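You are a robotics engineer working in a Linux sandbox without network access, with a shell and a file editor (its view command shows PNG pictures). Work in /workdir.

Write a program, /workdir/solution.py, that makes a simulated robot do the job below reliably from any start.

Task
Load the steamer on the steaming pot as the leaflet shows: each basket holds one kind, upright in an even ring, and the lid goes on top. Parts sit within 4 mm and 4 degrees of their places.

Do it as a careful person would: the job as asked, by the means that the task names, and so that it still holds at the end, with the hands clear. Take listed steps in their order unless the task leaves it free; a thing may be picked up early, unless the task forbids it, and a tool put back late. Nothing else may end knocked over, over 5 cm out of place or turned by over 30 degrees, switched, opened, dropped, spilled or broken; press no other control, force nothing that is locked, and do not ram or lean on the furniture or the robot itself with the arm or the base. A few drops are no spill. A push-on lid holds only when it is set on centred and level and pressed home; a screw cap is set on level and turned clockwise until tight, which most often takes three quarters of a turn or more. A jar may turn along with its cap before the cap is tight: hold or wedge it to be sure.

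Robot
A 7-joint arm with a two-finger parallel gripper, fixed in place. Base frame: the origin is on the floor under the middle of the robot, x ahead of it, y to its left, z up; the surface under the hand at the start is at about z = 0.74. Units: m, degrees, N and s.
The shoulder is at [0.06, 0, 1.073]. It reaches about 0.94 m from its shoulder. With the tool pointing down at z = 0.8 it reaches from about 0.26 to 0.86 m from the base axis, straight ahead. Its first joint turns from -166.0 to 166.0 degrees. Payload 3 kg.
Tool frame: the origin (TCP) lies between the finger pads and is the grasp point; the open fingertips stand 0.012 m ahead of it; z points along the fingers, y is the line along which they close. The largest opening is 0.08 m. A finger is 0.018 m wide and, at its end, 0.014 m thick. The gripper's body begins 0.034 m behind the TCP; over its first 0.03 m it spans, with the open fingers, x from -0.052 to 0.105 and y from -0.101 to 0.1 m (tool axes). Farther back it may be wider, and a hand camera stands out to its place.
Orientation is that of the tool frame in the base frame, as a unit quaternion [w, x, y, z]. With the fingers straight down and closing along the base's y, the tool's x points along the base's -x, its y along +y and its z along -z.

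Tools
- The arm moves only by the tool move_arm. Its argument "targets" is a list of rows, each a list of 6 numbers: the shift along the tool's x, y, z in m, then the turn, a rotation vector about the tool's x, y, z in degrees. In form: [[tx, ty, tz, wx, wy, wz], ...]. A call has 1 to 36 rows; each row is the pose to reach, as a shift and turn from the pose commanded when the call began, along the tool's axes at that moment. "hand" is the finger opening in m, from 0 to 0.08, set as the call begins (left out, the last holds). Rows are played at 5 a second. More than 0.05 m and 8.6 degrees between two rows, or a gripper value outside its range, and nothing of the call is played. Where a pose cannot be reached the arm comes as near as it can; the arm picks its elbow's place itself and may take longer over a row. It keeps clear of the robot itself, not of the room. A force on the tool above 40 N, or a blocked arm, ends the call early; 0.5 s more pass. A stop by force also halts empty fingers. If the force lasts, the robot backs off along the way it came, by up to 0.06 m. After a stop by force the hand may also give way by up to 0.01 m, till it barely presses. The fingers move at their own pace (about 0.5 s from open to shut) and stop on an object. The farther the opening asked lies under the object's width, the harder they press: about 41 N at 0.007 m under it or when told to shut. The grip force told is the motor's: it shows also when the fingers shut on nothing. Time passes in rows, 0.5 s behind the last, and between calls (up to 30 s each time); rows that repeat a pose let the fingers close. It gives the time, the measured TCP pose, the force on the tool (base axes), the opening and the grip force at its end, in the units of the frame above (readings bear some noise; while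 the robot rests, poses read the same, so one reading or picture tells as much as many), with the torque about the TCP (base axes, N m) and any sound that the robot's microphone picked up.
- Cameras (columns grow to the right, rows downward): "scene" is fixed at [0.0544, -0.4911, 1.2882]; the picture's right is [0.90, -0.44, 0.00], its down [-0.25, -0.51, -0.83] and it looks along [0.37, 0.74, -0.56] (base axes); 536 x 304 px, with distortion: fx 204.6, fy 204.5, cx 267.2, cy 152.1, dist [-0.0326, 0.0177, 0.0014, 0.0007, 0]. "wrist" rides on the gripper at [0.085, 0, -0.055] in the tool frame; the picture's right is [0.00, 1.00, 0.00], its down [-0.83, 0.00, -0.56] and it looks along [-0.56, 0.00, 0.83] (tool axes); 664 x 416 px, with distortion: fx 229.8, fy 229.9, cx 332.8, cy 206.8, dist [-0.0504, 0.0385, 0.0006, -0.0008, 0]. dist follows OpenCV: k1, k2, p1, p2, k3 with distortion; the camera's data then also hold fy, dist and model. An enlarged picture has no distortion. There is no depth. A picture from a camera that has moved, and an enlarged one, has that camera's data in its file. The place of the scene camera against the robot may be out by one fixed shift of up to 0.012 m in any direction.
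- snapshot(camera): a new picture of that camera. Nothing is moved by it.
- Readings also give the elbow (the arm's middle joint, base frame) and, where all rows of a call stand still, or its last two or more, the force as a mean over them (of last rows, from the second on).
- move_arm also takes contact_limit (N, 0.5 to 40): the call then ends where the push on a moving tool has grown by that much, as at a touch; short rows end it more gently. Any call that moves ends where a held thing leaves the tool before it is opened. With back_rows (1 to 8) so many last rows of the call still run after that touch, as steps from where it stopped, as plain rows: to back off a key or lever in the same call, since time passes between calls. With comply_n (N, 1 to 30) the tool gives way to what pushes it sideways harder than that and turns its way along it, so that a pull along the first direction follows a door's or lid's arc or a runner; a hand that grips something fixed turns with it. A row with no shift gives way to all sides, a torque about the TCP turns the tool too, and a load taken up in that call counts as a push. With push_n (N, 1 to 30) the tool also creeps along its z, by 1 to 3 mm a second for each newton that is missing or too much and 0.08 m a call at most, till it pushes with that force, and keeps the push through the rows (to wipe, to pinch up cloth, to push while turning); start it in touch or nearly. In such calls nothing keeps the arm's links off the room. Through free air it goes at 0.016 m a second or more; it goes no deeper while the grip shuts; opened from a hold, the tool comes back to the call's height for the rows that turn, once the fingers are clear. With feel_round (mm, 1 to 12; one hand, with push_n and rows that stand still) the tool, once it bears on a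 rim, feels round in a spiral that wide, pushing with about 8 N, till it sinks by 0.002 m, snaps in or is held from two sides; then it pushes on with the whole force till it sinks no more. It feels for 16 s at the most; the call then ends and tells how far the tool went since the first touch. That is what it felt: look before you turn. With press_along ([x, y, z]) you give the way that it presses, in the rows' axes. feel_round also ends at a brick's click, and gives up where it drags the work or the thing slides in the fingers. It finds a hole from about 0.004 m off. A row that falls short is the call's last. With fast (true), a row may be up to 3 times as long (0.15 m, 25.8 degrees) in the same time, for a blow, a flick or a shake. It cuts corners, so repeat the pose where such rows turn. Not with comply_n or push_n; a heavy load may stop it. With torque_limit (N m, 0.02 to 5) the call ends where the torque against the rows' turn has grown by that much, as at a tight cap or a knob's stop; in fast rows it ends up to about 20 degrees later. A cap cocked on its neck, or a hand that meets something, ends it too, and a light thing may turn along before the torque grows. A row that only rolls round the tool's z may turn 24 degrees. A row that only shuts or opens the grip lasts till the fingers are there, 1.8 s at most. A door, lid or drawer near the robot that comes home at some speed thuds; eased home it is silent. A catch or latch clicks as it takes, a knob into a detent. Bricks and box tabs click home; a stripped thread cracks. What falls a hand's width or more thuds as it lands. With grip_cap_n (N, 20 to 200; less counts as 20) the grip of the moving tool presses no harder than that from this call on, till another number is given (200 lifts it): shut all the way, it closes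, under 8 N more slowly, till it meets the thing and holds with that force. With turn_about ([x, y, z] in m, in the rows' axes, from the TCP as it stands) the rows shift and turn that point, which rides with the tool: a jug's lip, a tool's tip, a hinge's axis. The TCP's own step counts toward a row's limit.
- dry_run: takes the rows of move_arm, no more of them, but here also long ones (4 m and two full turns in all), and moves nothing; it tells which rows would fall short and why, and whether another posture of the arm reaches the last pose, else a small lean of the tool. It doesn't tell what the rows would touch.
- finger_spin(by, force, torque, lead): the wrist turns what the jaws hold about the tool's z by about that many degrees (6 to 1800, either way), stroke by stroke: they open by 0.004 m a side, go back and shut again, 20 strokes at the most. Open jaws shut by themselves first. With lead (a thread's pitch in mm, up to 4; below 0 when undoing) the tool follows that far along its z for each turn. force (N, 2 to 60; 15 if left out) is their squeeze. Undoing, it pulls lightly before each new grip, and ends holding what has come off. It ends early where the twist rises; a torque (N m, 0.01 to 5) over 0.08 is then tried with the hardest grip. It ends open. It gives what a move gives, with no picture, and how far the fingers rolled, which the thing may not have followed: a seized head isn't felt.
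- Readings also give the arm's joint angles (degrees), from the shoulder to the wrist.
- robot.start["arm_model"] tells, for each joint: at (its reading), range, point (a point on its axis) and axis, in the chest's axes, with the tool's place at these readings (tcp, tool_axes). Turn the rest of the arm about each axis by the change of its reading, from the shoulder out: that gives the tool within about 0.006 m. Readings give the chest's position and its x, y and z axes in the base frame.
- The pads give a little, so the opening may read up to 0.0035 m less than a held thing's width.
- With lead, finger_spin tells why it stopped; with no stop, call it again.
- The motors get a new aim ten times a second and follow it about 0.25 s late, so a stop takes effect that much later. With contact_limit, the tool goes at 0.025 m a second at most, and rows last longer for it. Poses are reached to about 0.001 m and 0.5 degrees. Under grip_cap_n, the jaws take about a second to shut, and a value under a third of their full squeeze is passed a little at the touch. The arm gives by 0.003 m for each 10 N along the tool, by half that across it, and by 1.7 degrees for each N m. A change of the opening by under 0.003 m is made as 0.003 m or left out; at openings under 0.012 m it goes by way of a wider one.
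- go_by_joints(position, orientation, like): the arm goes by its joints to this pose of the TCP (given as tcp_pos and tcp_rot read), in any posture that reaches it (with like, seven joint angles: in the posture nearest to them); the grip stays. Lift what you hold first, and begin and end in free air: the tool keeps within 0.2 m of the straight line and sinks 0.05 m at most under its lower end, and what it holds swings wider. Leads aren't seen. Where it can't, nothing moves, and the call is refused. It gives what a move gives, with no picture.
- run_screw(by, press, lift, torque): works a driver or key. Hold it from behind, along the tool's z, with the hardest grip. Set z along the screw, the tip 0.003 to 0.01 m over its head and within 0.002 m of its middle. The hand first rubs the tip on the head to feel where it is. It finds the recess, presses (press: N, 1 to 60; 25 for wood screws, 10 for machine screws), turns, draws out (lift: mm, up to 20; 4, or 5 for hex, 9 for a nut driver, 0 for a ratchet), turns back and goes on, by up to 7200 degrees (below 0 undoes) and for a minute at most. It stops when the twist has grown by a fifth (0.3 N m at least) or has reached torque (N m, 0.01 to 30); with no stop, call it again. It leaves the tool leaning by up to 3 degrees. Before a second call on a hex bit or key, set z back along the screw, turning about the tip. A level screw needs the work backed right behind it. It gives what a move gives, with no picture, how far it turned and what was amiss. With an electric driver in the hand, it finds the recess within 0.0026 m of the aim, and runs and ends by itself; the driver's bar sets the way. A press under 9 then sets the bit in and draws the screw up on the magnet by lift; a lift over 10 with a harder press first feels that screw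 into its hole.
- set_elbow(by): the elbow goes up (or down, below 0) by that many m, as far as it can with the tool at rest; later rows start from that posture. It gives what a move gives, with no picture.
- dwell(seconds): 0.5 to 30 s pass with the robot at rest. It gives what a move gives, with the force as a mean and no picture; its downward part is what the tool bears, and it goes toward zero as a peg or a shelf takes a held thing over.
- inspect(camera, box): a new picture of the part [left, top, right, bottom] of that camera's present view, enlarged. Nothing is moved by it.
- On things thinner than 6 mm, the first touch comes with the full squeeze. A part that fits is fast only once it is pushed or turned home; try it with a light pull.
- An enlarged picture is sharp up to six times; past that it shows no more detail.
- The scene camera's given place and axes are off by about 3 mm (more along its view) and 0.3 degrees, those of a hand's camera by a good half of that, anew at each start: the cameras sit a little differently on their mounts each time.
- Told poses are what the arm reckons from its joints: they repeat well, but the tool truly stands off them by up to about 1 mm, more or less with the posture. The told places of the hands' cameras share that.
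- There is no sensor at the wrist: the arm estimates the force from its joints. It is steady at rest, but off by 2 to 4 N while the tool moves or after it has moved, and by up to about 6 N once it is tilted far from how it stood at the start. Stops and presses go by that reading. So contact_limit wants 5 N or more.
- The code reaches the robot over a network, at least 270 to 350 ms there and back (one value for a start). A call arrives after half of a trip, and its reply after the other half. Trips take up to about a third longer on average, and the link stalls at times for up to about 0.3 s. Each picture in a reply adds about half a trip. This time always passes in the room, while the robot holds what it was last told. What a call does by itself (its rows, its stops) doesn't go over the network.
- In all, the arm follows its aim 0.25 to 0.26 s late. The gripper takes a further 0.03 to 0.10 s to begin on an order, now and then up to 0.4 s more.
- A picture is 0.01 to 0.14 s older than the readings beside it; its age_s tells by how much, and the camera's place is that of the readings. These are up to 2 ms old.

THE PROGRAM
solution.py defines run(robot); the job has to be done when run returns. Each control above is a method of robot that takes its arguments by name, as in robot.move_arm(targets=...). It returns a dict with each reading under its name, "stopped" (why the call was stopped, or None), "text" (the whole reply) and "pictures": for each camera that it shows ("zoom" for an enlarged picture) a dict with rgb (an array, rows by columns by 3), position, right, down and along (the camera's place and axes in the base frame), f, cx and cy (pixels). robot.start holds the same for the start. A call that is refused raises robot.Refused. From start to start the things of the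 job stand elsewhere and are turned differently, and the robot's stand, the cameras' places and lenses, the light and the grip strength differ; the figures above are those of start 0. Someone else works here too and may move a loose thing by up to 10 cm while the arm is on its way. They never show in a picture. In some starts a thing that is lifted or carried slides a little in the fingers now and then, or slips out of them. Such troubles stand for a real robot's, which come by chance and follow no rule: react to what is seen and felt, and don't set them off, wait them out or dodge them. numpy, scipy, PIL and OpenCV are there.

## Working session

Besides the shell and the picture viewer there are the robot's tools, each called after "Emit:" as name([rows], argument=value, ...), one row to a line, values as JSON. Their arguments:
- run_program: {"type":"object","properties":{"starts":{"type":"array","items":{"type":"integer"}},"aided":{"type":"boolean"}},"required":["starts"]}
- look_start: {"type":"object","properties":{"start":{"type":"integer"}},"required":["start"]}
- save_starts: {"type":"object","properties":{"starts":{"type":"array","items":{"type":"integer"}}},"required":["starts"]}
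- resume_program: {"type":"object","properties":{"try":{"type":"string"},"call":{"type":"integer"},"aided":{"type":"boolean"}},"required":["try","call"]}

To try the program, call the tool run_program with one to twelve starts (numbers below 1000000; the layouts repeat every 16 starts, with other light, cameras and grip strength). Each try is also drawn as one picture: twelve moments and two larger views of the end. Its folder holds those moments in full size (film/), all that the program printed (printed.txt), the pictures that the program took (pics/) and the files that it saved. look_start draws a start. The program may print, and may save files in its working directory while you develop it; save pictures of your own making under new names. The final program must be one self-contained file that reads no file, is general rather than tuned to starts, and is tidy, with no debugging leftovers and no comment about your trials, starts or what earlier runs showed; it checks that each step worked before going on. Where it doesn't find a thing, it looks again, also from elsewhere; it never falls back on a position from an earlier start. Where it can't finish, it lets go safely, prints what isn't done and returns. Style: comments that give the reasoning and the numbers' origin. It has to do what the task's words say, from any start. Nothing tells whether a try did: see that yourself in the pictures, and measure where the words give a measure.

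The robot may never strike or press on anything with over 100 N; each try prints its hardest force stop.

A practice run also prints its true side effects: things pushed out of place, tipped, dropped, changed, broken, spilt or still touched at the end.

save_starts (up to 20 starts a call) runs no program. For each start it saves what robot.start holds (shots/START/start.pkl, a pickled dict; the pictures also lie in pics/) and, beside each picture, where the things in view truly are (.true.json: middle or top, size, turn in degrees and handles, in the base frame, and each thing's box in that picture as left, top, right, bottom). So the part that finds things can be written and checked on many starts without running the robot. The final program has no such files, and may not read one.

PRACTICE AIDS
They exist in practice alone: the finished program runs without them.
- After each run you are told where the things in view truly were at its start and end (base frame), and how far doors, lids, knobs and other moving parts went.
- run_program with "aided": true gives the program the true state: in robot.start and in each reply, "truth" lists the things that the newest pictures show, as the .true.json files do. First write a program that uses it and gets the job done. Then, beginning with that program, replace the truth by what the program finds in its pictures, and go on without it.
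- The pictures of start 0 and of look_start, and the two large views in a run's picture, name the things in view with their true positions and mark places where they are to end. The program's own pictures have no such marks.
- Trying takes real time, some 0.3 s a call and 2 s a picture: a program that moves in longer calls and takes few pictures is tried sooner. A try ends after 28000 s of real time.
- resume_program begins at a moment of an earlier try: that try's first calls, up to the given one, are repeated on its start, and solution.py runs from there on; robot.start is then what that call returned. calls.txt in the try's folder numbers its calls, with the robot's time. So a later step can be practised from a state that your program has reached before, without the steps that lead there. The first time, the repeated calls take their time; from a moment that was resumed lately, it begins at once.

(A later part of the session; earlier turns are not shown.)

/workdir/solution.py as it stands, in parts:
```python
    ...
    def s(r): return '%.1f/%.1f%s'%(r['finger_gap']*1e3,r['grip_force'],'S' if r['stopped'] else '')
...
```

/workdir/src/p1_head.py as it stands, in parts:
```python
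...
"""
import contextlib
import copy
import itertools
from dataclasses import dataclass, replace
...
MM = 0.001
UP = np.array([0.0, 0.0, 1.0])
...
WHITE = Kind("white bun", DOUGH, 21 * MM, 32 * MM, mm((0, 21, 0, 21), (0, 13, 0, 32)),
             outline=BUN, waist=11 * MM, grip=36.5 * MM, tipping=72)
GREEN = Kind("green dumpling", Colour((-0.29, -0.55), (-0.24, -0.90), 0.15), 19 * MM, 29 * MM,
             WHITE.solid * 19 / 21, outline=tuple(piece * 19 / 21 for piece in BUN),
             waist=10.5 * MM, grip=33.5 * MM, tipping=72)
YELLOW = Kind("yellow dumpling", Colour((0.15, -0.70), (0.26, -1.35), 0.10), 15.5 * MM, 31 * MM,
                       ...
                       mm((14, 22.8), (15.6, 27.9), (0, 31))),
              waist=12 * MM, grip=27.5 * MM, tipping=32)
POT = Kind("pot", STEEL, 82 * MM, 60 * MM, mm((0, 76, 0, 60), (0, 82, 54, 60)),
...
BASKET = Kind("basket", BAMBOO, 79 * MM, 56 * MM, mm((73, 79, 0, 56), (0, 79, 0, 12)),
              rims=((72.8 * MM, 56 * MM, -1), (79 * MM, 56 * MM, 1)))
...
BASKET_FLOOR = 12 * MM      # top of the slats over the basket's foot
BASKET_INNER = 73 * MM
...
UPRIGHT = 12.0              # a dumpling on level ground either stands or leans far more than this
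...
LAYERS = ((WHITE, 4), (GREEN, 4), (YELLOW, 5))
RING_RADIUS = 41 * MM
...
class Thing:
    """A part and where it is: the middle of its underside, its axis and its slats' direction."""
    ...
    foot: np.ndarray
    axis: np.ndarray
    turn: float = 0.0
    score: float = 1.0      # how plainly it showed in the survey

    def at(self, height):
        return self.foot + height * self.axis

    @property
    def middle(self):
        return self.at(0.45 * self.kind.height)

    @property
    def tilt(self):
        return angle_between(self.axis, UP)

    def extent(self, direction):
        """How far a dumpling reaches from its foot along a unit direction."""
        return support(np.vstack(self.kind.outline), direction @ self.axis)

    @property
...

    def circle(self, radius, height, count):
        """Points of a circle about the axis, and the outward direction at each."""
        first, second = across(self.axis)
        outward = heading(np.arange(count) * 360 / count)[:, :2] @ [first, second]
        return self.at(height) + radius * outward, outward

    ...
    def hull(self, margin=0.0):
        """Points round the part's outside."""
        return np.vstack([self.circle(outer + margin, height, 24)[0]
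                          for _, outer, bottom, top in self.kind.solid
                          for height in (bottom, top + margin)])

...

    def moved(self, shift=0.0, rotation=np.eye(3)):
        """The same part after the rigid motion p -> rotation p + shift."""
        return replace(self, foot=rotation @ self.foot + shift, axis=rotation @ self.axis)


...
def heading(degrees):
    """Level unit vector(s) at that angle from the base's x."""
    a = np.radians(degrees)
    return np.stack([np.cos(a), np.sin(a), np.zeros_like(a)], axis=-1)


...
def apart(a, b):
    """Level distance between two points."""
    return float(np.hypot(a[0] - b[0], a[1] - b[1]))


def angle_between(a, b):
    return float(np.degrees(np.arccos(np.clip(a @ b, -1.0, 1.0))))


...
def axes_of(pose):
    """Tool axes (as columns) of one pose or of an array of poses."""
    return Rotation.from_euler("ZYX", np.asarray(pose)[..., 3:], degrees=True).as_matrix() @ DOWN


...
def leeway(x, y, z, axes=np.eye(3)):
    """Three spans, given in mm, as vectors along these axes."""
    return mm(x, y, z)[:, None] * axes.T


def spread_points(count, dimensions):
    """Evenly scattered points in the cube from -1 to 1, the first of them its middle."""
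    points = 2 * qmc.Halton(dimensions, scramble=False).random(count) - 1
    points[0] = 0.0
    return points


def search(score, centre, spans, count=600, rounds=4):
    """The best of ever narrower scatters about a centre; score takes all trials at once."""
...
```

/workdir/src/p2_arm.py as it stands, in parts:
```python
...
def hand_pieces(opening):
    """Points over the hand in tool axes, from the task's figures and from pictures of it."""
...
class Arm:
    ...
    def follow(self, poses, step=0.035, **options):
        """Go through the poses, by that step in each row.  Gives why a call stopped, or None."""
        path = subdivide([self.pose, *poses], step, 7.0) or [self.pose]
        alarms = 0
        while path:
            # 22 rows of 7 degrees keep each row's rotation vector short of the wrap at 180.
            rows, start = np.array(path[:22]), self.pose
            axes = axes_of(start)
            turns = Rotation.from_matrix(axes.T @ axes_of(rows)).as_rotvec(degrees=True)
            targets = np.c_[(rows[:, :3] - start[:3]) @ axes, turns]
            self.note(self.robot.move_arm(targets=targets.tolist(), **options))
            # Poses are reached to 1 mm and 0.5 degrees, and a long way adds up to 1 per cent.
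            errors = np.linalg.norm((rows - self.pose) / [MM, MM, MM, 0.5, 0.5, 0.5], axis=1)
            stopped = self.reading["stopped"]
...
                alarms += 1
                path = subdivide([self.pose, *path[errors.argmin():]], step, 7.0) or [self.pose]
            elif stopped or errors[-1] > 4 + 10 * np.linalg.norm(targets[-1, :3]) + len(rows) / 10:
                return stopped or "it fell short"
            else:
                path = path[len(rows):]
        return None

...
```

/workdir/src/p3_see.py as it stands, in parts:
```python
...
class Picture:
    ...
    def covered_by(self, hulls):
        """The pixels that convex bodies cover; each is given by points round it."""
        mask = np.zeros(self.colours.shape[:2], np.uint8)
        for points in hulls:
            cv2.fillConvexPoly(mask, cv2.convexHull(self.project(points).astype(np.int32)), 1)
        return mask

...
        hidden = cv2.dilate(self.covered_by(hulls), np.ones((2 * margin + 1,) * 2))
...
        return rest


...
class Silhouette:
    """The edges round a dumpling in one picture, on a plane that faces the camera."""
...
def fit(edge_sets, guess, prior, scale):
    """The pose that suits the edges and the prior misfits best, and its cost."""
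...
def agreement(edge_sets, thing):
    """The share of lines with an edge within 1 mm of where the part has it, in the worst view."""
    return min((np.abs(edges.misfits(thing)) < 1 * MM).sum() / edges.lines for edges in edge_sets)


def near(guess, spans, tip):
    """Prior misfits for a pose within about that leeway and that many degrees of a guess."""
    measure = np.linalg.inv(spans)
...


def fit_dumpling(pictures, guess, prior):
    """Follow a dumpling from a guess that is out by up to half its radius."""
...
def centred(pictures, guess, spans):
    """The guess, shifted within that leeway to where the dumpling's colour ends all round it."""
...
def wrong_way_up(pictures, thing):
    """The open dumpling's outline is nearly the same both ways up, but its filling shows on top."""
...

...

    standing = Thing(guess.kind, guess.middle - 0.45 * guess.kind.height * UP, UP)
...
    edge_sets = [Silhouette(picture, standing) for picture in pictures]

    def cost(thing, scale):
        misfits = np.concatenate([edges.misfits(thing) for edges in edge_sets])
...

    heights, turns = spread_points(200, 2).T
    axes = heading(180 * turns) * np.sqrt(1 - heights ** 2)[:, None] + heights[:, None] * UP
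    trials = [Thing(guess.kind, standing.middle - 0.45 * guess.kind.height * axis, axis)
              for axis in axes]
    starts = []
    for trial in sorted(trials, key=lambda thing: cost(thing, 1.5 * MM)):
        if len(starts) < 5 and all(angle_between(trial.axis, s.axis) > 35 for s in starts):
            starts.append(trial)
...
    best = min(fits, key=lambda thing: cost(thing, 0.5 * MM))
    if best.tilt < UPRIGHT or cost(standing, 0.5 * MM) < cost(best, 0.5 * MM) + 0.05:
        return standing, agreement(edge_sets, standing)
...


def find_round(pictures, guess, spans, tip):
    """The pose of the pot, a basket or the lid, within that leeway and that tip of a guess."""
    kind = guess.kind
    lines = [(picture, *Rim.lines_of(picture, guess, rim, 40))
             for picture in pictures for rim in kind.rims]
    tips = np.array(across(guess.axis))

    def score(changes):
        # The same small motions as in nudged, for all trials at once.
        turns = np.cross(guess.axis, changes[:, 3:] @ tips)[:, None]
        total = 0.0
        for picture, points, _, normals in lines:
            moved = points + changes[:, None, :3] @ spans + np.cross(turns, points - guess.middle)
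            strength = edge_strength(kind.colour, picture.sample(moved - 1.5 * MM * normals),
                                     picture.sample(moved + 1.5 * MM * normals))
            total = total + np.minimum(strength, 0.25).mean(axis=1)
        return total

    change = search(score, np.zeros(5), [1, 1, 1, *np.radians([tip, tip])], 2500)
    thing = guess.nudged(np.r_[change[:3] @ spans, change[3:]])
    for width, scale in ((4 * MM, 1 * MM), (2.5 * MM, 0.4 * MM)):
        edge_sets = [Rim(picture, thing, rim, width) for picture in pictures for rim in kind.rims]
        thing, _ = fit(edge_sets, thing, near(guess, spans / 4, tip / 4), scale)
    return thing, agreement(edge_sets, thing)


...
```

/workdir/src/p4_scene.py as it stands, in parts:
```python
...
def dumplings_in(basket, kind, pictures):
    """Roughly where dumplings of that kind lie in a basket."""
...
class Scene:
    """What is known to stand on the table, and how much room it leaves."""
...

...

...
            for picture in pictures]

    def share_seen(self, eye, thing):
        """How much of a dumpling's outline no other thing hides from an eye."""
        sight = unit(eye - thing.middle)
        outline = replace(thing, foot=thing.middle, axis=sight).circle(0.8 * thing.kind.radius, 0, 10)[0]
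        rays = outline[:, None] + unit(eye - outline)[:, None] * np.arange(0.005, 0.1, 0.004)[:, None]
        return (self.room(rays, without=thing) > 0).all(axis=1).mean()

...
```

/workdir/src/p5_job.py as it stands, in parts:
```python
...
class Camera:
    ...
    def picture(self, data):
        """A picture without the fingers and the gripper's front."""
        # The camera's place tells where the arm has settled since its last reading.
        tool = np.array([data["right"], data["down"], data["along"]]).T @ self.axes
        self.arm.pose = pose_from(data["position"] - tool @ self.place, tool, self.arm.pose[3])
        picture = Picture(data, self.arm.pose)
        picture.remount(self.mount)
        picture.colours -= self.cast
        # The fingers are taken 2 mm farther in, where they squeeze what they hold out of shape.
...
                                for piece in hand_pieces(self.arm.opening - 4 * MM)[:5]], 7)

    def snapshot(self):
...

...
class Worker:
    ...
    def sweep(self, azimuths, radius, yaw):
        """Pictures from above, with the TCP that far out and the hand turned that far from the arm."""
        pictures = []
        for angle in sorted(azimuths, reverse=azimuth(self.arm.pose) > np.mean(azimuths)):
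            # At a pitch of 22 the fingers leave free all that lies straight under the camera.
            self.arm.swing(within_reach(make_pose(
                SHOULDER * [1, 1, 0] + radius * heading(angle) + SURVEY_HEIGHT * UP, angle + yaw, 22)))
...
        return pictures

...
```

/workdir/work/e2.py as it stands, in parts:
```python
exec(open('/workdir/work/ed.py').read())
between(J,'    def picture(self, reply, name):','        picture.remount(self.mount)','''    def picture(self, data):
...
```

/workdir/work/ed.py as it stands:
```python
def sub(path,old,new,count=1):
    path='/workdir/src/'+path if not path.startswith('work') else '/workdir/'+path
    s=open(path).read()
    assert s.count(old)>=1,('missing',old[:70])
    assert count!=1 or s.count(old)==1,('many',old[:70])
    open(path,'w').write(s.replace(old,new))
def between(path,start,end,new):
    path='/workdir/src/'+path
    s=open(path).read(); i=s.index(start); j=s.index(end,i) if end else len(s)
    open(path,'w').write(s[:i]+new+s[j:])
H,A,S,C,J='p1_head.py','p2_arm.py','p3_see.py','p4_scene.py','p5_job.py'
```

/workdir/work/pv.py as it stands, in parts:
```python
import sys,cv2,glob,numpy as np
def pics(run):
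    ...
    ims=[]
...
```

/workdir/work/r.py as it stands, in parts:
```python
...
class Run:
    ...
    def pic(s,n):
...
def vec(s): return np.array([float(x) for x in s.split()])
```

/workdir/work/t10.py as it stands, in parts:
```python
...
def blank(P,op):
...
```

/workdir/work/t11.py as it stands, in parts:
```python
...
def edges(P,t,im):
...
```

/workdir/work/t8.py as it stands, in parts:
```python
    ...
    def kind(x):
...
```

```bash
cd /workdir && cat > /tmp/e1.py <<'E'
exec(open('/workdir/work/ed.py').read())
# ---- grips
sub(H,'waist=11 * MM, grip=37 * MM','waist=11 * MM, grip=36.5 * MM')
sub(H,'grip=34 * MM','grip=33.5 * MM')
sub(H,'grip=28 * MM','grip=27.5 * MM')
sub(H,'import contextlib\n','import contextlib\nimport copy\n')
sub(H,'''    def circle(self, radius, height, count):''','''    @property
    def lowest(self):
        return self.foot[2] - self.extent(-UP)

    def circle(self, radius, height, count):''')
sub(H,'''    def moved(self, shift=0.0''','''    def convex_pieces(self):
        """Hulls that fill the part; a basket counts as 36 lengths of wall."""
        if self.kind is not BASKET:
            return [self.hull()]
        corners = np.array([self.circle(radius, height, 36)[0] for height in (0, BASKET.height)
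                            for radius in (BASKET_INNER, BASKET.radius)])
        return [corners[:, [i - 1, i]].reshape(-1, 3) for i in range(36)]

    def moved(self, shift=0.0''')
sub(A,'''            if stopped and "left the tool" in stopped and self.holding and alarms < 3:
                # A grip as light as a dumpling's can seem lost for a moment.
''','''            if stopped and "left the tool" in stopped and self.opening > 2.5 * MM and alarms < 5:
                # A soft thing that gives in the grip raises this alarm too; the caller checks.
''')
sub(S,'''    def blank(self, hulls, margin=0):
        """Leave out what these bodies cover, and so many pixels round it."""
        hidden = cv2.dilate(self.covered_by(hulls), np.ones((2 * margin + 1,) * 2))
        self.colours[hidden > 0] = np.nan
''','''    def without(self, hulls, margin=0):
        """A copy that leaves out what these bodies cover, and so many pixels round it."""
        hidden = cv2.dilate(self.covered_by(hulls), np.ones((2 * margin + 1,) * 2))
        rest = copy.copy(self)
        rest.colours = np.where(hidden[..., None], np.float32(np.nan), self.colours)
        return rest
''')
between(S,'def find_dumpling(','def find_round(','''def find_dumpling(pictures, guess, ground):
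    """A dumpling's pose in two or more pictures, whichever way it lies on ground of that height."""
    def resting_near(start, tip):
        # A bun's outline changes little as it tips, but its middle has to rise to clear the ground.
        prior = near(start, leeway(10, 10, 10), tip)
        return lambda thing: np.r_[prior(thing), max(ground - thing.lowest - 1 * MM, 0) / (0.3 * MM)]

    standing = Thing(guess.kind, guess.middle - 0.45 * guess.kind.height * UP, UP)
    standing = centred(pictures, standing, leeway(18, 18, 8))
    standing, _ = fit_dumpling(pictures, standing, resting_near(standing, 0.3))
    edge_sets = [Silhouette(picture, standing) for picture in pictures]

    def cost(thing, scale):
        misfits = np.concatenate([edges.misfits(thing) for edges in edge_sets])
        return (np.log1p((misfits / scale) ** 2).sum() / max(len(misfits), 1)
                + 0.5 * wrong_way_up(pictures, thing))

    heights, turns = spread_points(200, 2).T
    axes = heading(180 * turns) * np.sqrt(1 - heights ** 2)[:, None] + heights[:, None] * UP
    trials = [Thing(guess.kind, standing.middle - 0.45 * guess.kind.height * axis, axis)
              for axis in axes]
    starts = []
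    for trial in sorted(trials, key=lambda thing: cost(thing, 1.5 * MM)):
        if len(starts) < 5 and all(angle_between(trial.axis, s.axis) > 35 for s in starts):
            starts.append(trial)
    fits = [fit(edge_sets, start, resting_near(start, 60), 0.7 * MM)[0] for start in starts]
    best = min(fits, key=lambda thing: cost(thing, 0.5 * MM))
    if best.tilt < UPRIGHT or cost(standing, 0.5 * MM) < cost(best, 0.5 * MM) + 0.05:
        return standing, agreement(edge_sets, standing)
    return fit_dumpling(pictures, best, resting_near(best, 60))


''')
sub(C,'''    def share_seen(self, eye, thing):''','''    def ground_under(self, piece):
        """The least height that a dumpling can rest on."""
        top = self.stack[-1]
        in_basket = top.kind is BASKET and apart(piece.middle, top.foot) < BASKET_INNER
        return top.foot[2] + BASKET_FLOOR if in_basket else self.height

    def singled_out(self, pictures, piece):
        """The pictures without what stands before a dumpling, and without others of its kind."""
        others = [thing for thing in self.stack + self.loaded + self.loose
                  if thing.kind is not piece.kind
                  or np.linalg.norm(thing.middle - piece.middle) > piece.kind.radius]
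        hulls = [(thing, hull) for thing in others for hull in thing.convex_pieces()
                 if apart(thing.foot, piece.foot) < 0.2]
        return [picture.without([
            hull for thing, hull in hulls if thing.kind is piece.kind
            or (hull[:, 2].max() > piece.middle[2]
                and (hull.mean(axis=0) - piece.middle)[:2] @ (picture.origin - piece.middle)[:2] > 0)], 2)
            for picture in pictures]

    def share_seen(self, eye, thing):''')
sub(J,'''        picture.blank([picture.pose[:3] + piece[piece[:, 2] > -45 * MM] @ axes_of(picture.pose).T
                       for piece in hand_pieces(self.arm.opening - 4 * MM)[:5]], 7)
        return picture
''','''        return picture.without([picture.pose[:3] + piece[piece[:, 2] > -45 * MM] @ axes_of(picture.pose).T
                                for piece in hand_pieces(self.arm.opening - 4 * MM)[:5]], 7)
''')
sub(J,'''            pictures.append(self.camera.snapshot())
            pictures[-1].blank([thing.hull(3 * MM) for thing in self.scene.stack[1:]])
''','''            pictures.append(self.camera.snapshot().without(
                [thing.hull(3 * MM) for thing in self.scene.stack[1:]]))
''')
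E
python3 /tmp/e1.py && cat > work/t13.py <<'E'
exec(open('/workdir/work/r.py').read())
import sys
from multiprocessing import Pool
M={'012_start2':[-3.1,1.1,1.6,-1.9,.4,-.9],'012_start4':[-1,-.9,2.6,-.6,1.8,-.4]}
def cases(name):
    n=0; out=[]
    for l in open('/workdir/runs/%s/dev.txt'%name):
        if 'STACKED' in l: n+=1; turn=None
        m=re.search(r'p(\d+) measure basket \[([^\]]*)\] tilt \S+ turn (\S+)',l)
        if m: last=(int(m[1]),vec(m[2])*MM,float(m[3]))
        if ' RING [' in l: out.append((name,n,*last,l.split('RING')[1].strip()))
    return out
R={k:Run(k,np.array(v)*MM) for k,v in M.items()}
def one(c):
    name,n,p,foot,turn,old=c; kind,count=LAYERS[n-1]
    pics=[R[name].pic(p-1),R[name].pic(p)]
    sc=Scene(); b=Thing(BASKET,foot,UP,turn); sc.stack=[b]
    b2,ag=find_round(pics,b,leeway(4,4,2),.3); b.foot=b2.at(BASKET.height)-BASKET.height*UP
    P=b.at(BASKET_FLOOR)+RING_RADIUS*heading(b.turn+(np.arange(count)+.5)*360/count)
    sc.loaded=dumplings_in(b,kind,pics); t0=time.time()
    fits=[find_dumpling(sc.singled_out(pics,g),g,sc.ground_under(g)) for g in sc.loaded]
    return '%s p%d %s %.1fs '%(name[-1],p,kind.name[0],time.time()-t0)+' '.join('%s t%.0f a%.2f'%(np.round((t.foot-min(P,key=lambda p:apart(p,t.foot)))*1e3,1),t.tilt,a) for t,a in fits)
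if __name__=='__main__':
    C=cases('012_start2')+cases('012_start4')[::3]
    with Pool(4) as pool:
        for r in pool.map(one,C): print(r)
E
nproc; OMP_NUM_THREADS=1 OPENBLAS_NUM_THREADS=1 timeout 550 python3 work/t13.py
```

```text
2
2 p63 w 0.6s [-0.   0.1  0.9] t0 a0.75
2 p70 w 1.3s [0.1 0.3 0.5] t0 a0.82 [-0.4 -0.2  0.4] t0 a0.76
2 p77 w 2.0s [-0.6 -0.4  1.3] t0 a0.96 [-0.3 -0.1  1. ] t0 a1.00 [-0.2  0.2  1.3] t0 a0.94
2 p92 w 2.1s [-0.1 -0.1  1.4] t0 a0.99 [-0.4 -0.4  1.3] t0 a1.00 [-0.1  0.1  1.2] t0 a0.78
2 p99 w 1.5s [-0.1  0.1  1.1] t0 a0.99 [-0.   0.4  0.7] t0 a0.82 [0.3 0.3 0.7] t0 a0.74
2 p105 w 1.7s [0.1 0.  1.3] t0 a0.97 [-0.3 -0.1  1.1] t0 a1.00 [0.1 0.  1.3] t0 a0.96
2 p112 w 2.4s [-0.2  0.7  0.9] t0 a0.96 [0.  0.1 1.3] t0 a1.00 [0.4 0.3 0.6] t0 a0.83 [0.3 0.3 0.6] t0 a0.74
2 p130 w 2.8s [-0.  -0.2  1.2] t0 a1.00 [0.3 0.2 1.2] t0 a0.99 [-0.2  0.5  0.8] t0 a0.71 [0.3 0.  1. ] t0 a0.78
2 p148 w 1.3s [-0.1 -0.2  1.4] t0 a0.99 [0.2 0.1 1.3] t0 a1.00 [-0.3  0.5  0.9] t0 a0.71 [ 0.3 -0.   1.1] t0 a0.82
2 p154 w 2.6s [-0.3  0.4  1.1] t0 a0.97 [0.3 0.2 1. ] t0 a0.96 [-0.1  0.6  0.9] t0 a0.78 [0.4 0.  0.8] t0 a0.75
2 p161 w 2.6s [1.2 0.  1. ] t0 a1.00 [ 0.  -0.1  1.4] t0 a0.93 [-0.4  0.5  1.2] t0 a0.89 [0.1 0.  1.3] t0 a0.94
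2 p177 g 0.3s [-0.2  0.8 -0.6] t0 a0.83
2 p203 g 0.7s [ 0.1 -0.1 -0.8] t0 a0.88
2 p210 g 0.6s [-0.1  0.5 -0.6] t0 a0.75
2 p217 g 0.3s [ 0.9  0.6 -0.8] t0 a0.82
2 p224 g 0.7s [ 0.4  0.7 -0.6] t0 a0.88
2 p231 g 0.7s [ 0.2 -0.3 -1. ] t0 a0.86 [ 0.2  0.3 -0.6] t0 a0.92
2 p238 g 1.6s [ 0.4  0.1 -0.6] t0 a0.90 [-0.1  1.  -0.6] t0 a0.81
2 p245 g 1.4s [ 0.4  0.1 -0.8] t0 a0.89 [-0.2  0.5 -1. ] t0 a0.75
2 p265 g 1.4s [ 0.2  0.1 -0.7] t0 a0.93 [-4.   0.6 -0.6] t0 a0.69
2 p272 g 0.8s [ 0.3  0.1 -0.6] t0 a0.88 [ 0.5  0.3 -1. ] t0 a0.76
2 p291 g 1.5s [ 0.2 -0.1 -0.8] t0 a0.96 [ 0.4  0.6 -1. ] t0 a0.65
2 p298 g 1.6s [ 0.5  0.3 -0.8] t0 a0.79 [ 0.1  0.7 -1. ] t0 a0.75
2 p318 g 1.4s [ 0.2  0.1 -0.8] t0 a0.82 [-1.7  0.3 -0.9] t0 a0.67
2 p325 g 1.2s [ 0.4  0.2 -0.7] t0 a0.83 [-0.2  0.6 -1. ] t0 a0.62
2 p332 g 1.4s [ 0.3  0.1 -0.6] t0 a0.83 [-0.2 -1.   0.7] t9 a0.78
2 p339 g 1.6s [ 0.5  0.2 -1. ] t0 a0.89 [ 0.3  0.9 -1.2] t0 a0.76
2 p346 g 1.4s [ 0.5  0.1 -0.7] t0 a0.93 [ 0.1  1.4 -1.1] t0 a0.74
2 p366 g 1.5s [ 0.2 -0.  -0.7] t0 a0.90 [-5.  -0.3 -0. ] t5 a0.72
2 p373 g 1.2s [ 0.4  0.1 -0.6] t0 a0.83 [ 0.8  0.6 -1.1] t0 a0.62
2 p380 g 1.5s [ 0.4  0.1 -0.9] t0 a0.88 [-0.  -1.8  1.6] t13 a0.74
2 p387 g 1.4s [ 0.4  0.1 -0.8] t0 a0.88 [ 0.2  0.2 -1.2] t0 a0.61
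2 p394 g 1.5s [ 0.4  0.2 -1. ] t0 a0.90 [ 0.6  0.3 -1.4] t0 a0.64
2 p413 g 1.2s [ 0.2  0.2 -0.8] t0 a0.88 [ 0.2  0.8 -1. ] t0 a0.69
2 p420 g 1.4s [ 0.4  0.1 -0.6] t0 a0.85 [-1.2 -1.5  1.4] t13 a0.75
2 p427 g 1.2s [ 0.4  0.2 -1. ] t0 a0.85 [ 0.7  0.9 -1.3] t0 a0.60
2 p434 g 0.6s [ 0.4  0.1 -0.7] t0 a0.88 [ 0.3  1.  -1.2] t0 a0.57
2 p454 g 1.5s [ 0.3  0.  -0.7] t0 a0.93 [-4.5  0.8 -0.6] t0 a0.71
2 p474 g 0.3s [ 0.2  0.  -0.8] t0 a0.92
2 p481 g 0.6s [ 0.   0.2 -1.3] t0 a0.65
2 p488 g 0.5s [-0.3  0.1 -1.2] t0 a0.64
2 p495 g 0.6s [-0.1  0.1 -1.3] t0 a0.58
2 p502 g 1.1s [ 3.7 -0.8  2.5] t17 a0.64
4 p60 w 0.6s [-0.3 -0.6 -0.4] t0 a0.69
4 p95 w 1.2s [-0.1 -0.3  0.4] t0 a0.93 [-0.3  0.4 -0.7] t0 a0.67
4 p116 w 1.1s [-0.1 -0.4  0.7] t0 a0.85 [ 0.6 -0.4 -0.5] t0 a0.72
4 p136 w 1.8s [ 0.2 -0.1  0.8] t0 a0.96 [-0.3 -0.5  0.8] t0 a0.93 [-0.4  0.2 -0.2] t0 a0.82
4 p183 g 0.6s [ 0.5  0.4 -0.8] t0 a0.89
4 p217 g 1.2s [ 0.1 -0.7 -0.5] t0 a0.94 [-0.2 -0.3 -1.1] t0 a0.78
4 p238 g 1.3s [ 0.2 -0.8 -0.7] t0 a0.90 [ 0.7  0.4 -1.1] t0 a0.79
4 p259 g 1.6s [ 0.  -0.4 -1. ] t0 a0.93 [ 0.3 -0.1 -1.2] t0 a0.85
4 p280 g 1.3s [ 0.  -0.5 -0.7] t0 a0.97 [ 0.6  1.3 -1.1] t0 a0.81
4 p315 g 1.3s [-0.1 -0.6 -0.6] t0 a0.96 [-0.8  0.7 -1. ] t0 a0.79
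4 p336 g 0.6s [-0.1  0.1 -0.4] t0 a0.97 [ 0.5 -0.7 -0.9] t0 a0.90
4 p357 g 1.3s [ 0.1  0.6 -0.8] t0 a0.93 [ 0.3 -0.  -1.2] t0 a0.83
4 p378 g 1.3s [ 0.2  0.6 -0.8] t0 a0.97 [ 0.4  0.2 -1. ] t0 a0.82
4 p413 g 1.6s [ 0.1  0.6 -0.7] t0 a0.94 [ 0.3 -0.1 -1. ] t0 a0.81
4 p434 g 1.1s [ 0.   0.6 -0.8] t0 a0.96 [-0.7 -0.2 -1. ] t0 a0.81
4 p455 g 1.5s [ 0.1  0.6 -0.7] t0 a0.90 [ 0.2  0.1 -1. ] t0 a0.82
4 p476 g 1.3s [-0.   0.6 -0.6] t0 a0.94 [ 0.1  0.5 -1. ] t0 a0.83
4 p511 g 1.2s [-0.   0.5 -0.5] t0 a0.92 [ 0.3  0.5 -1.1] t0 a0.79
4 p532 g 0.6s [ 0.1  0.5 -0.5] t0 a0.92 [-0.   0.2 -1.1] t0 a0.78
4 p553 g 1.4s [-0.   0.6 -0.8] t0 a0.94 [ 0.3  0.7 -1.2] t0 a0.69
4 p574 g 1.4s [ 0.1  0.7 -0.7] t0 a0.94 [-0.6  0.3 -1.2] t0 a0.75
4 p608 g 1.3s [-0.   0.7 -1. ] t0 a0.99 [-0.3 -0.4 -1.2] t0 a0.81
4 p629 g 1.6s [-0.   0.5 -0.6] t0 a0.94 [ 0.   0.  -1.1] t0 a0.74
4 p650 g 1.3s [ 0.   0.7 -0.9] t0 a0.96 [-0.3  0.3 -1.2] t0 a0.76
4 p671 g 1.5s [ 0.   0.6 -0.6] t0 a0.96 [-0.9  0.6 -1.3] t0 a0.69
4 p706 g 1.7s [-0.   0.5 -0.6] t0 a0.96 [-0.2 -0.1 -1.2] t0 a0.64
4 p727 g 1.3s [-0.   0.6 -0.6] t0 a0.90 [ 0.2  0.7 -1.2] t0 a0.74
4 p747 g 1.4s [-0.5  0.2 -1.2] t0 a0.68 [ 0.1  0.4 -0.5] t0 a0.89
4 p765 g 1.3s [ 0.1  0.4 -0.4] t0 a0.92 [-0.2  0.9 -1.2] t0 a0.78
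4 p798 g 1.3s [ 0.1  0.6 -0.6] t0 a0.93 [-0.8  0.5 -1.2] t0 a0.68
4 p819 g 0.6s [-0.   0.6 -0.8] t0 a0.94 [ 0.2  1.  -1.3] t0 a0.78
4 p842 g 1.4s [ 0.   0.4 -0.5] t0 a0.96 [ 0.4  0.6 -1.5] t0 a0.68
4 p863 g 1.6s [-0.   0.6 -0.6] t0 a0.94 [-1.5 -1.7  0.3] t9 a0.69
4 p897 g 1.1s [ 0.1  0.6 -0.7] t0 a0.93 [ 0.3  0.5 -1.6] t0 a0.61
4 p931 g 0.9s [-0.1  0.4 -0.8] t0 a1.00 [-5.   1.1 -1. ] t0 a0.56
4 p952 g 1.7s [ 0.   0.5 -0.6] t0 a0.92 [-1.1 -2.2  1.7] t14 a0.62
4 p973 g 1.5s [-0.   0.6 -0.6] t0 a0.90 [-0.4 -2.1  1. ] t11 a0.60
4 p1007 g 0.9s [ 0.1  0.6 -0.8] t0 a0.97 [-0.   0.  -0.3] t5 a0.53
4 p1028 g 1.4s [ 0.   0.5 -0.5] t0 a0.94 [ 0.1 -3.2  2.9] t20 a0.62
4 p1049 g 0.9s [ 0.1  0.5 -0.5] t0 a0.90 [-0.3  0.6 -1.5] t0 a0.60
4 p1070 g 0.7s [ 0.1  0.5 -0.5] t0 a0.92 [-0.1 -1.2  0.1] t7 a0.57
4 p1104 g 1.6s [ 0.   0.6 -0.6] t0 a0.94 [-2.4 -5.2  3.9] t24 a0.60
4 p1125 g 1.1s [-0.   0.7 -0.8] t0 a0.94 [-0.3  1.  -1.6] t0 a0.64
4 p1146 g 0.8s [ 0.   0.5 -0.6] t0 a0.90 [-0.2 -0.3 -1.4] t0 a0.40
4 p1178 g 1.3s [-0.2  0.5 -0.9] t0 a0.96 [-7.6 -4.1 22.5] t131 a0.57
4 p1211 g 0.7s [-0.1  0.5 -1. ] t0 a0.96 [-3.5 -4.8  4.8] t27 a0.53
```

```bash
cd /workdir && python3 work/pv.py 012_start4:217,511,931,1146 012_start2:291,502; grep -n "p26[0-9] \|p25[0-9] " runs/012_start2/dev.txt | cut -c1-200
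```

```text
[(415, 664, 3), (415, 664, 3), (415, 664, 3), (415, 664, 3), (415, 664, 3), (415, 664, 3)]
202:1449.6 c746 p263 SURVEY h 739.3 mount [-3.1  1.1  1.6 -1.9  0.4 -0.9] pot [345.6 449.6 739.3] tilt 0.0 turn -43.0  | err [-0.4  0.6 -0.7] true tilt 0 yaw -43.0 
204:1458.8 c750 p265 measure basket [344.9 449.8 838.6] tilt 0.3 turn -42.3 ag 0.94  | err [-0.1  0.9 -1.4] true tilt 0 yaw -42.0
205:1458.8 c750 p265 RING [ 0.2  0.3 -0.8] t0 [-8.4  1.1  1.5] t30
206:1466.1 c754 p267 measure green  [381.9 452.4 851.2] tilt 0.1 turn 0.0 ag 0.83  | err [-0.   0.4 -1.3] true tilt 0 yaw 40.0
207:1473.5 c757 p268  confirm ag 1.00
208:1477.0 c759 p269  confirm ag 1.00
209:1483.3 c763 p269  took [382.  452.4 866.7   5.6   0.    0. ] open 52 gap 33.6 F 2.4 Fs [11.8, 1.7, 2.8] mid [-0.4  0.   2.2] J [66.3, 13.8, -11.9, 125.7, 4.7, 40.9, 45.6]
```

View /workdir/work/a.png

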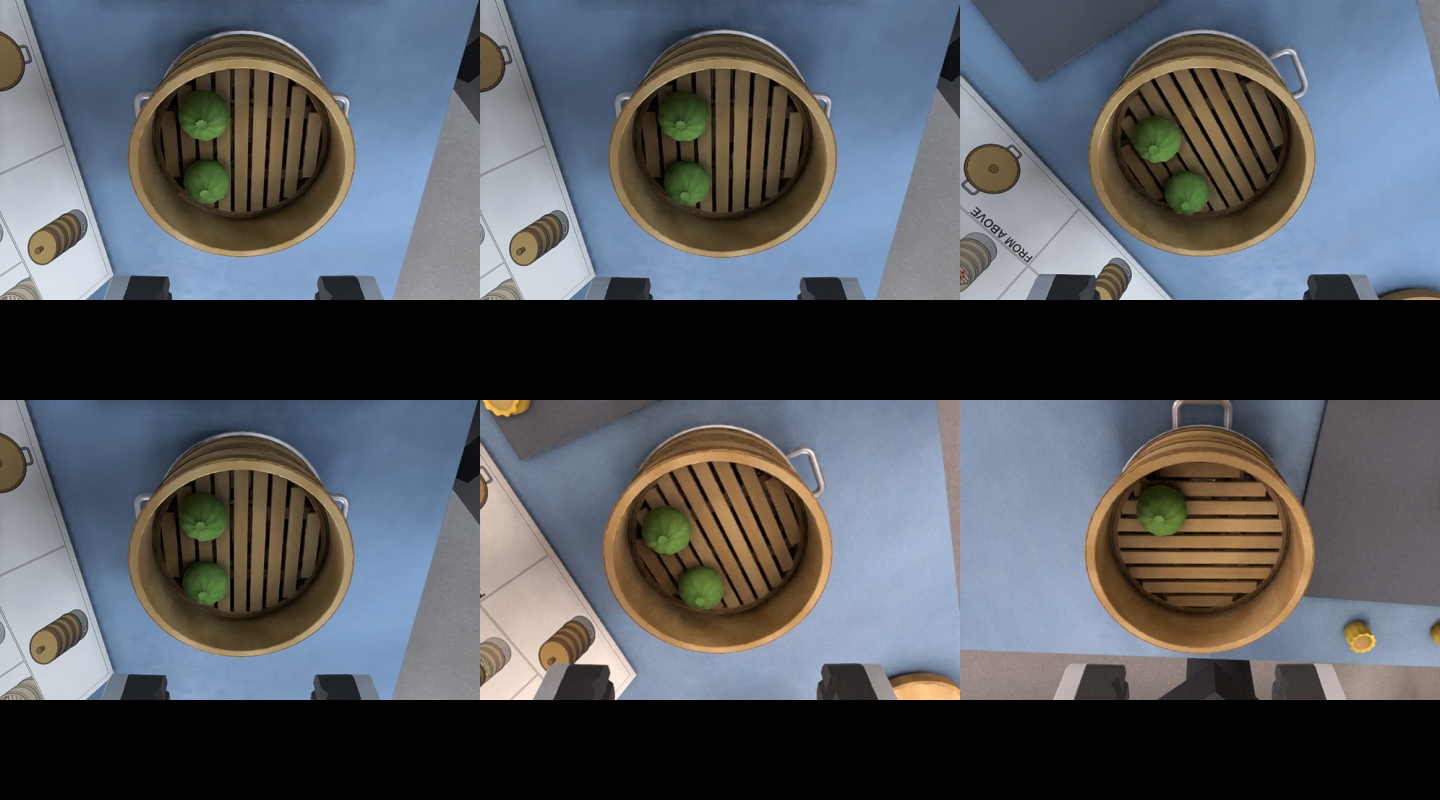

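```bash
cd /workdir && cat > solution.py <<'E'
def run(robot):
    f=open('dev.txt','w')
    Z=[[0.0]*6]
    def s(r): return '%.1f/%.1f%s'%(r['finger_gap']*1e3,r['grip_force'],'S' if r['stopped'] else '')
    sg=1
    for name,a,b,kw in (('cap56',.056,.037,dict(grip_cap_n=20)),('cap46',.046,.037,dict(grip_cap_n=20)),('free56',.056,.037,dict(grip_cap_n=200)),('free46',.046,.037,{})):
        out=[]
        for i in range(22):
            o=robot.move_arm(targets=Z, hand=a,**kw)
            t0=robot.move_arm(targets=[[0,0,0.0003,0,0,0]], hand=b)
            t1=robot.dwell(seconds=.5)
            t2=robot.move_arm(targets=[[0,0,-0.0003,0,0,0]])
            out.append(s(t0)+'>'+s(t1)+'>'+s(t2))
        print(name,'%.1f s'%(t0['time']-o['time']),':','  '.join(out),file=f)
    robot.move_arm(targets=Z, hand=.056)
E
```

```text
(no output)
```

Emit:
resume_program(try="012_start4", call=95, aided=false)

```text
start 4: the program ran to its end; ended at 627 s after 353 calls; force stops 0; side effects: none; picture: runs/016_start4/film.png
truly, at the start (base frame, m): steaming pot middle [0.321, 0.399, 0.77], turned -46.0 degrees; bamboo basket middle [0.243, 0.593, 0.768], turned -48.0 degrees; white bun middle [0.48, 0.275, 0.766], turned -102.0 degrees; white bun middle [0.41, 0.057, 0.756], turned -23.0 degrees; white bun middle [0.261, 0.219, 0.756], turned -43.0 degrees; white bun middle [0.37, 0.112, 0.756], turned -57.0 degrees; bamboo basket middle [0.181, 0.852, 0.768], turned 25.0 degrees; round green dumpling middle [0.62, 0.252, 0.764], turned 94.0 degrees; round green dumpling middle [0.556, 0.318, 0.764], turned 80.0 degrees; round green dumpling middle [0.358, 0.192, 0.764], turned -138.0 degrees; round green dumpling middle [0.182, 0.324, 0.754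], turned -52.0 degrees; bamboo basket middle [0.075, 0.482, 0.768], turned 34.0 degrees; open yellow dumpling middle [0.673, 0.434, 0.755], turned 30.0 degrees; open yellow dumpling middle [0.452, 0.108, 0.765], turned -50.0 degrees; open yellow dumpling middle [0.543, 0.184, 0.765], turned 170.0 degrees; open yellow dumpling middle [0.313, 0.141, 0.755], turned 67.0 degrees
truly, at the end (base frame, m): steaming pot middle [0.321, 0.399, 0.77], turned -46.0 degrees; bamboo basket middle [0.321, 0.4, 0.82], turned -45.0 degrees; white bun middle [0.48, 0.275, 0.766], turned -103.0 degrees; white bun middle [0.444, 0.192, 0.766], turned -56.0 degrees; bamboo basket middle [0.181, 0.852, 0.768], turned 25.0 degrees; round green dumpling middle [0.62, 0.252, 0.764], turned 94.0 degrees; round green dumpling middle [0.556, 0.318, 0.764], turned 80.0 degrees; round green dumpling middle [0.182, 0.324, 0.754], turned -52.0 degrees; bamboo basket middle [0.075, 0.482, 0.768], turned 34.0 degrees; open yellow dumpling middle [0.673, 0.434, 0.755], turned 30.0 degrees; open yellow dumpling middle [0.452, 0.108, 0.765], turned -50.0 degrees; open yellow dumpling middle [0.543, 0.184, 0.765], turned 170.0 degrees; open yellow dumpling middle [0.54, 0.098, 0.765], turned -117.0 degrees; bamboo lid middle [-0.083, 0.658, 0.769], turned 20.0 degrees; square board middle [0.491, 0.23, 0.745], turned -45.0 degrees; long sleeve middle [0.786, 0.098, 0.803], turned -45.0 degrees
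```

```bash
cd /workdir && cat $(ls -d runs/0*_start4 | tail -1)/dev.txt
```

```text
cap56 1.9 s : 37.2/2.5>37.2/2.6>37.2/3.3  37.6/2.4>37.6/2.8>37.6/1.9  37.2/2.9>37.2/2.8>37.2/2.2  36.9/3.3S>36.9/3.3>36.9/2.8  37.7/2.2>37.7/2.7>37.7/2.3  37.1/2.7>37.2/2.3>37.2/2.6S  36.9/3.3>36.9/2.9>36.9/2.4S  37.2/2.4>37.2/2.2>37.2/3.0  37.2/2.8>37.4/2.2>37.4/2.5  37.4/3.7>37.4/2.6>37.4/2.9  37.4/2.0>37.6/2.9>37.6/2.7  37.4/2.7>37.6/2.8>37.6/2.6  37.4/2.3>37.6/2.3>37.6/2.4  37.4/2.8>37.6/2.7>37.6/2.2  37.4/2.6>37.6/2.0>37.6/2.0  37.2/2.7>37.2/2.5>37.2/2.5  37.4/2.5>37.4/2.4>37.4/2.3  37.6/2.7>37.6/2.3>37.6/2.3  37.1/2.7S>37.1/2.5>37.1/2.7  37.4/1.8>37.6/2.7>37.6/2.5  37.2/2.4>37.2/2.9>37.2/3.2  37.4/2.4>37.4/2.6>37.4/1.9
cap46 1.4 s : 37.4/2.9>37.4/2.5>37.4/1.9  37.4/2.4>37.4/2.4>37.4/2.5  37.4/2.1>37.6/2.3>37.6/2.3  37.4/2.6>37.6/2.9>37.6/3.0  37.6/2.0>37.6/2.5>37.6/2.8  37.2/2.9>37.2/3.0>37.2/2.8  37.2/3.0>37.4/2.4>37.4/2.6  37.4/2.8>37.6/2.8>37.6/2.9  37.2/2.7>37.4/3.0>37.4/2.9  36.7/3.2S>36.7/3.3>36.7/3.0  37.6/2.6>37.6/2.2>37.6/2.6  37.2/2.8>37.2/2.9>37.2/3.1  37.2/2.7>37.4/2.8>37.2/3.1  37.4/2.8>37.4/2.4>37.4/2.4  37.4/2.4>37.6/2.5>37.6/2.6  37.6/2.8>37.6/2.6>37.6/2.7  36.6/3.2S>36.6/3.0>36.6/3.5  37.2/2.7>37.2/3.0>37.2/3.1S  37.4/2.4>37.4/2.9>37.4/2.5  37.4/2.5>37.6/2.5>37.6/2.3  37.6/2.3>37.6/2.5>37.6/2.5  37.4/2.9>37.6/2.3>37.6/2.4
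free56 1.4 s : 36.6/3.1S>36.6/3.0>36.6/3.3  36.7/3.0S>36.7/2.8>36.7/3.2  37.4/2.4>37.4/2.5>37.4/2.5  36.4/3.6S>36.4/3.0>36.4/3.7  36.0/3.8S>36.2/3.5>36.2/3.7  36.6/2.9S>36.6/4.0>36.6/3.3  36.6/3.0S>36.6/3.1>36.6/3.6  36.6/3.6S>36.6/3.5>36.6/3.6  37.2/2.5>37.2/2.1>37.2/2.6  36.9/2.9S>36.9/3.2>36.9/2.9  37.6/2.2>37.6/2.1>37.6/2.3  37.4/2.2>37.4/2.8>37.4/2.8  36.7/3.8S>36.7/3.5>36.7/3.6  37.4/2.3>37.4/2.3>37.4/2.6  36.7/3.3S>36.7/3.2>36.7/3.0  37.4/2.1>37.4/2.8>37.4/2.5  36.7/3.2S>36.7/3.0>36.7/3.5  37.4/2.2>37.4/2.2>37.4/2.9  36.9/3.0S>36.9/3.1>36.9/2.7  37.6/2.2>37.6/2.4>37.6/2.1  37.2/2.7>37.2/2.5>37.2/2.9  36.4/3.7S>36.4/3.8>36.4/2.6
free46 1.5 s : 36.7/4.0>36.6/3.2>36.6/3.4S  37.2/3.1>37.2/2.6>37.2/2.9  36.6/3.0S>36.6/3.3>36.6/3.0  37.2/2.6>37.2/2.5>37.2/2.8  36.9/3.1S>36.9/3.0>36.9/2.7  37.6/2.2>37.6/2.0>37.6/2.5  37.2/2.7>37.2/2.6>37.2/3.1  36.6/3.2S>36.6/3.7>36.6/3.0  37.2/2.4>37.2/3.0>37.2/2.6  36.0/4.4S>36.0/3.8>36.0/3.6  37.7/1.8>37.7/2.0>37.7/2.4  37.4/2.1>37.4/2.8>37.4/2.7  36.9/3.1S>36.9/3.5>36.9/3.3  37.6/2.7>37.6/2.3>37.6/2.6  37.2/2.5>37.2/3.1>37.2/2.0  36.6/0.0S>37.2/2.2>37.2/2.1  36.6/2.9S>36.6/2.1>36.6/2.4  37.2/1.8>37.2/1.8>37.2/2.4  36.7/2.0S>36.7/2.0>36.7/2.2  37.2/1.5>37.2/2.3>37.2/1.7  36.6/2.8S>36.6/2.4>36.6/2.4  37.1/1.7S>37.1/2.2>37.1/1.9
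```

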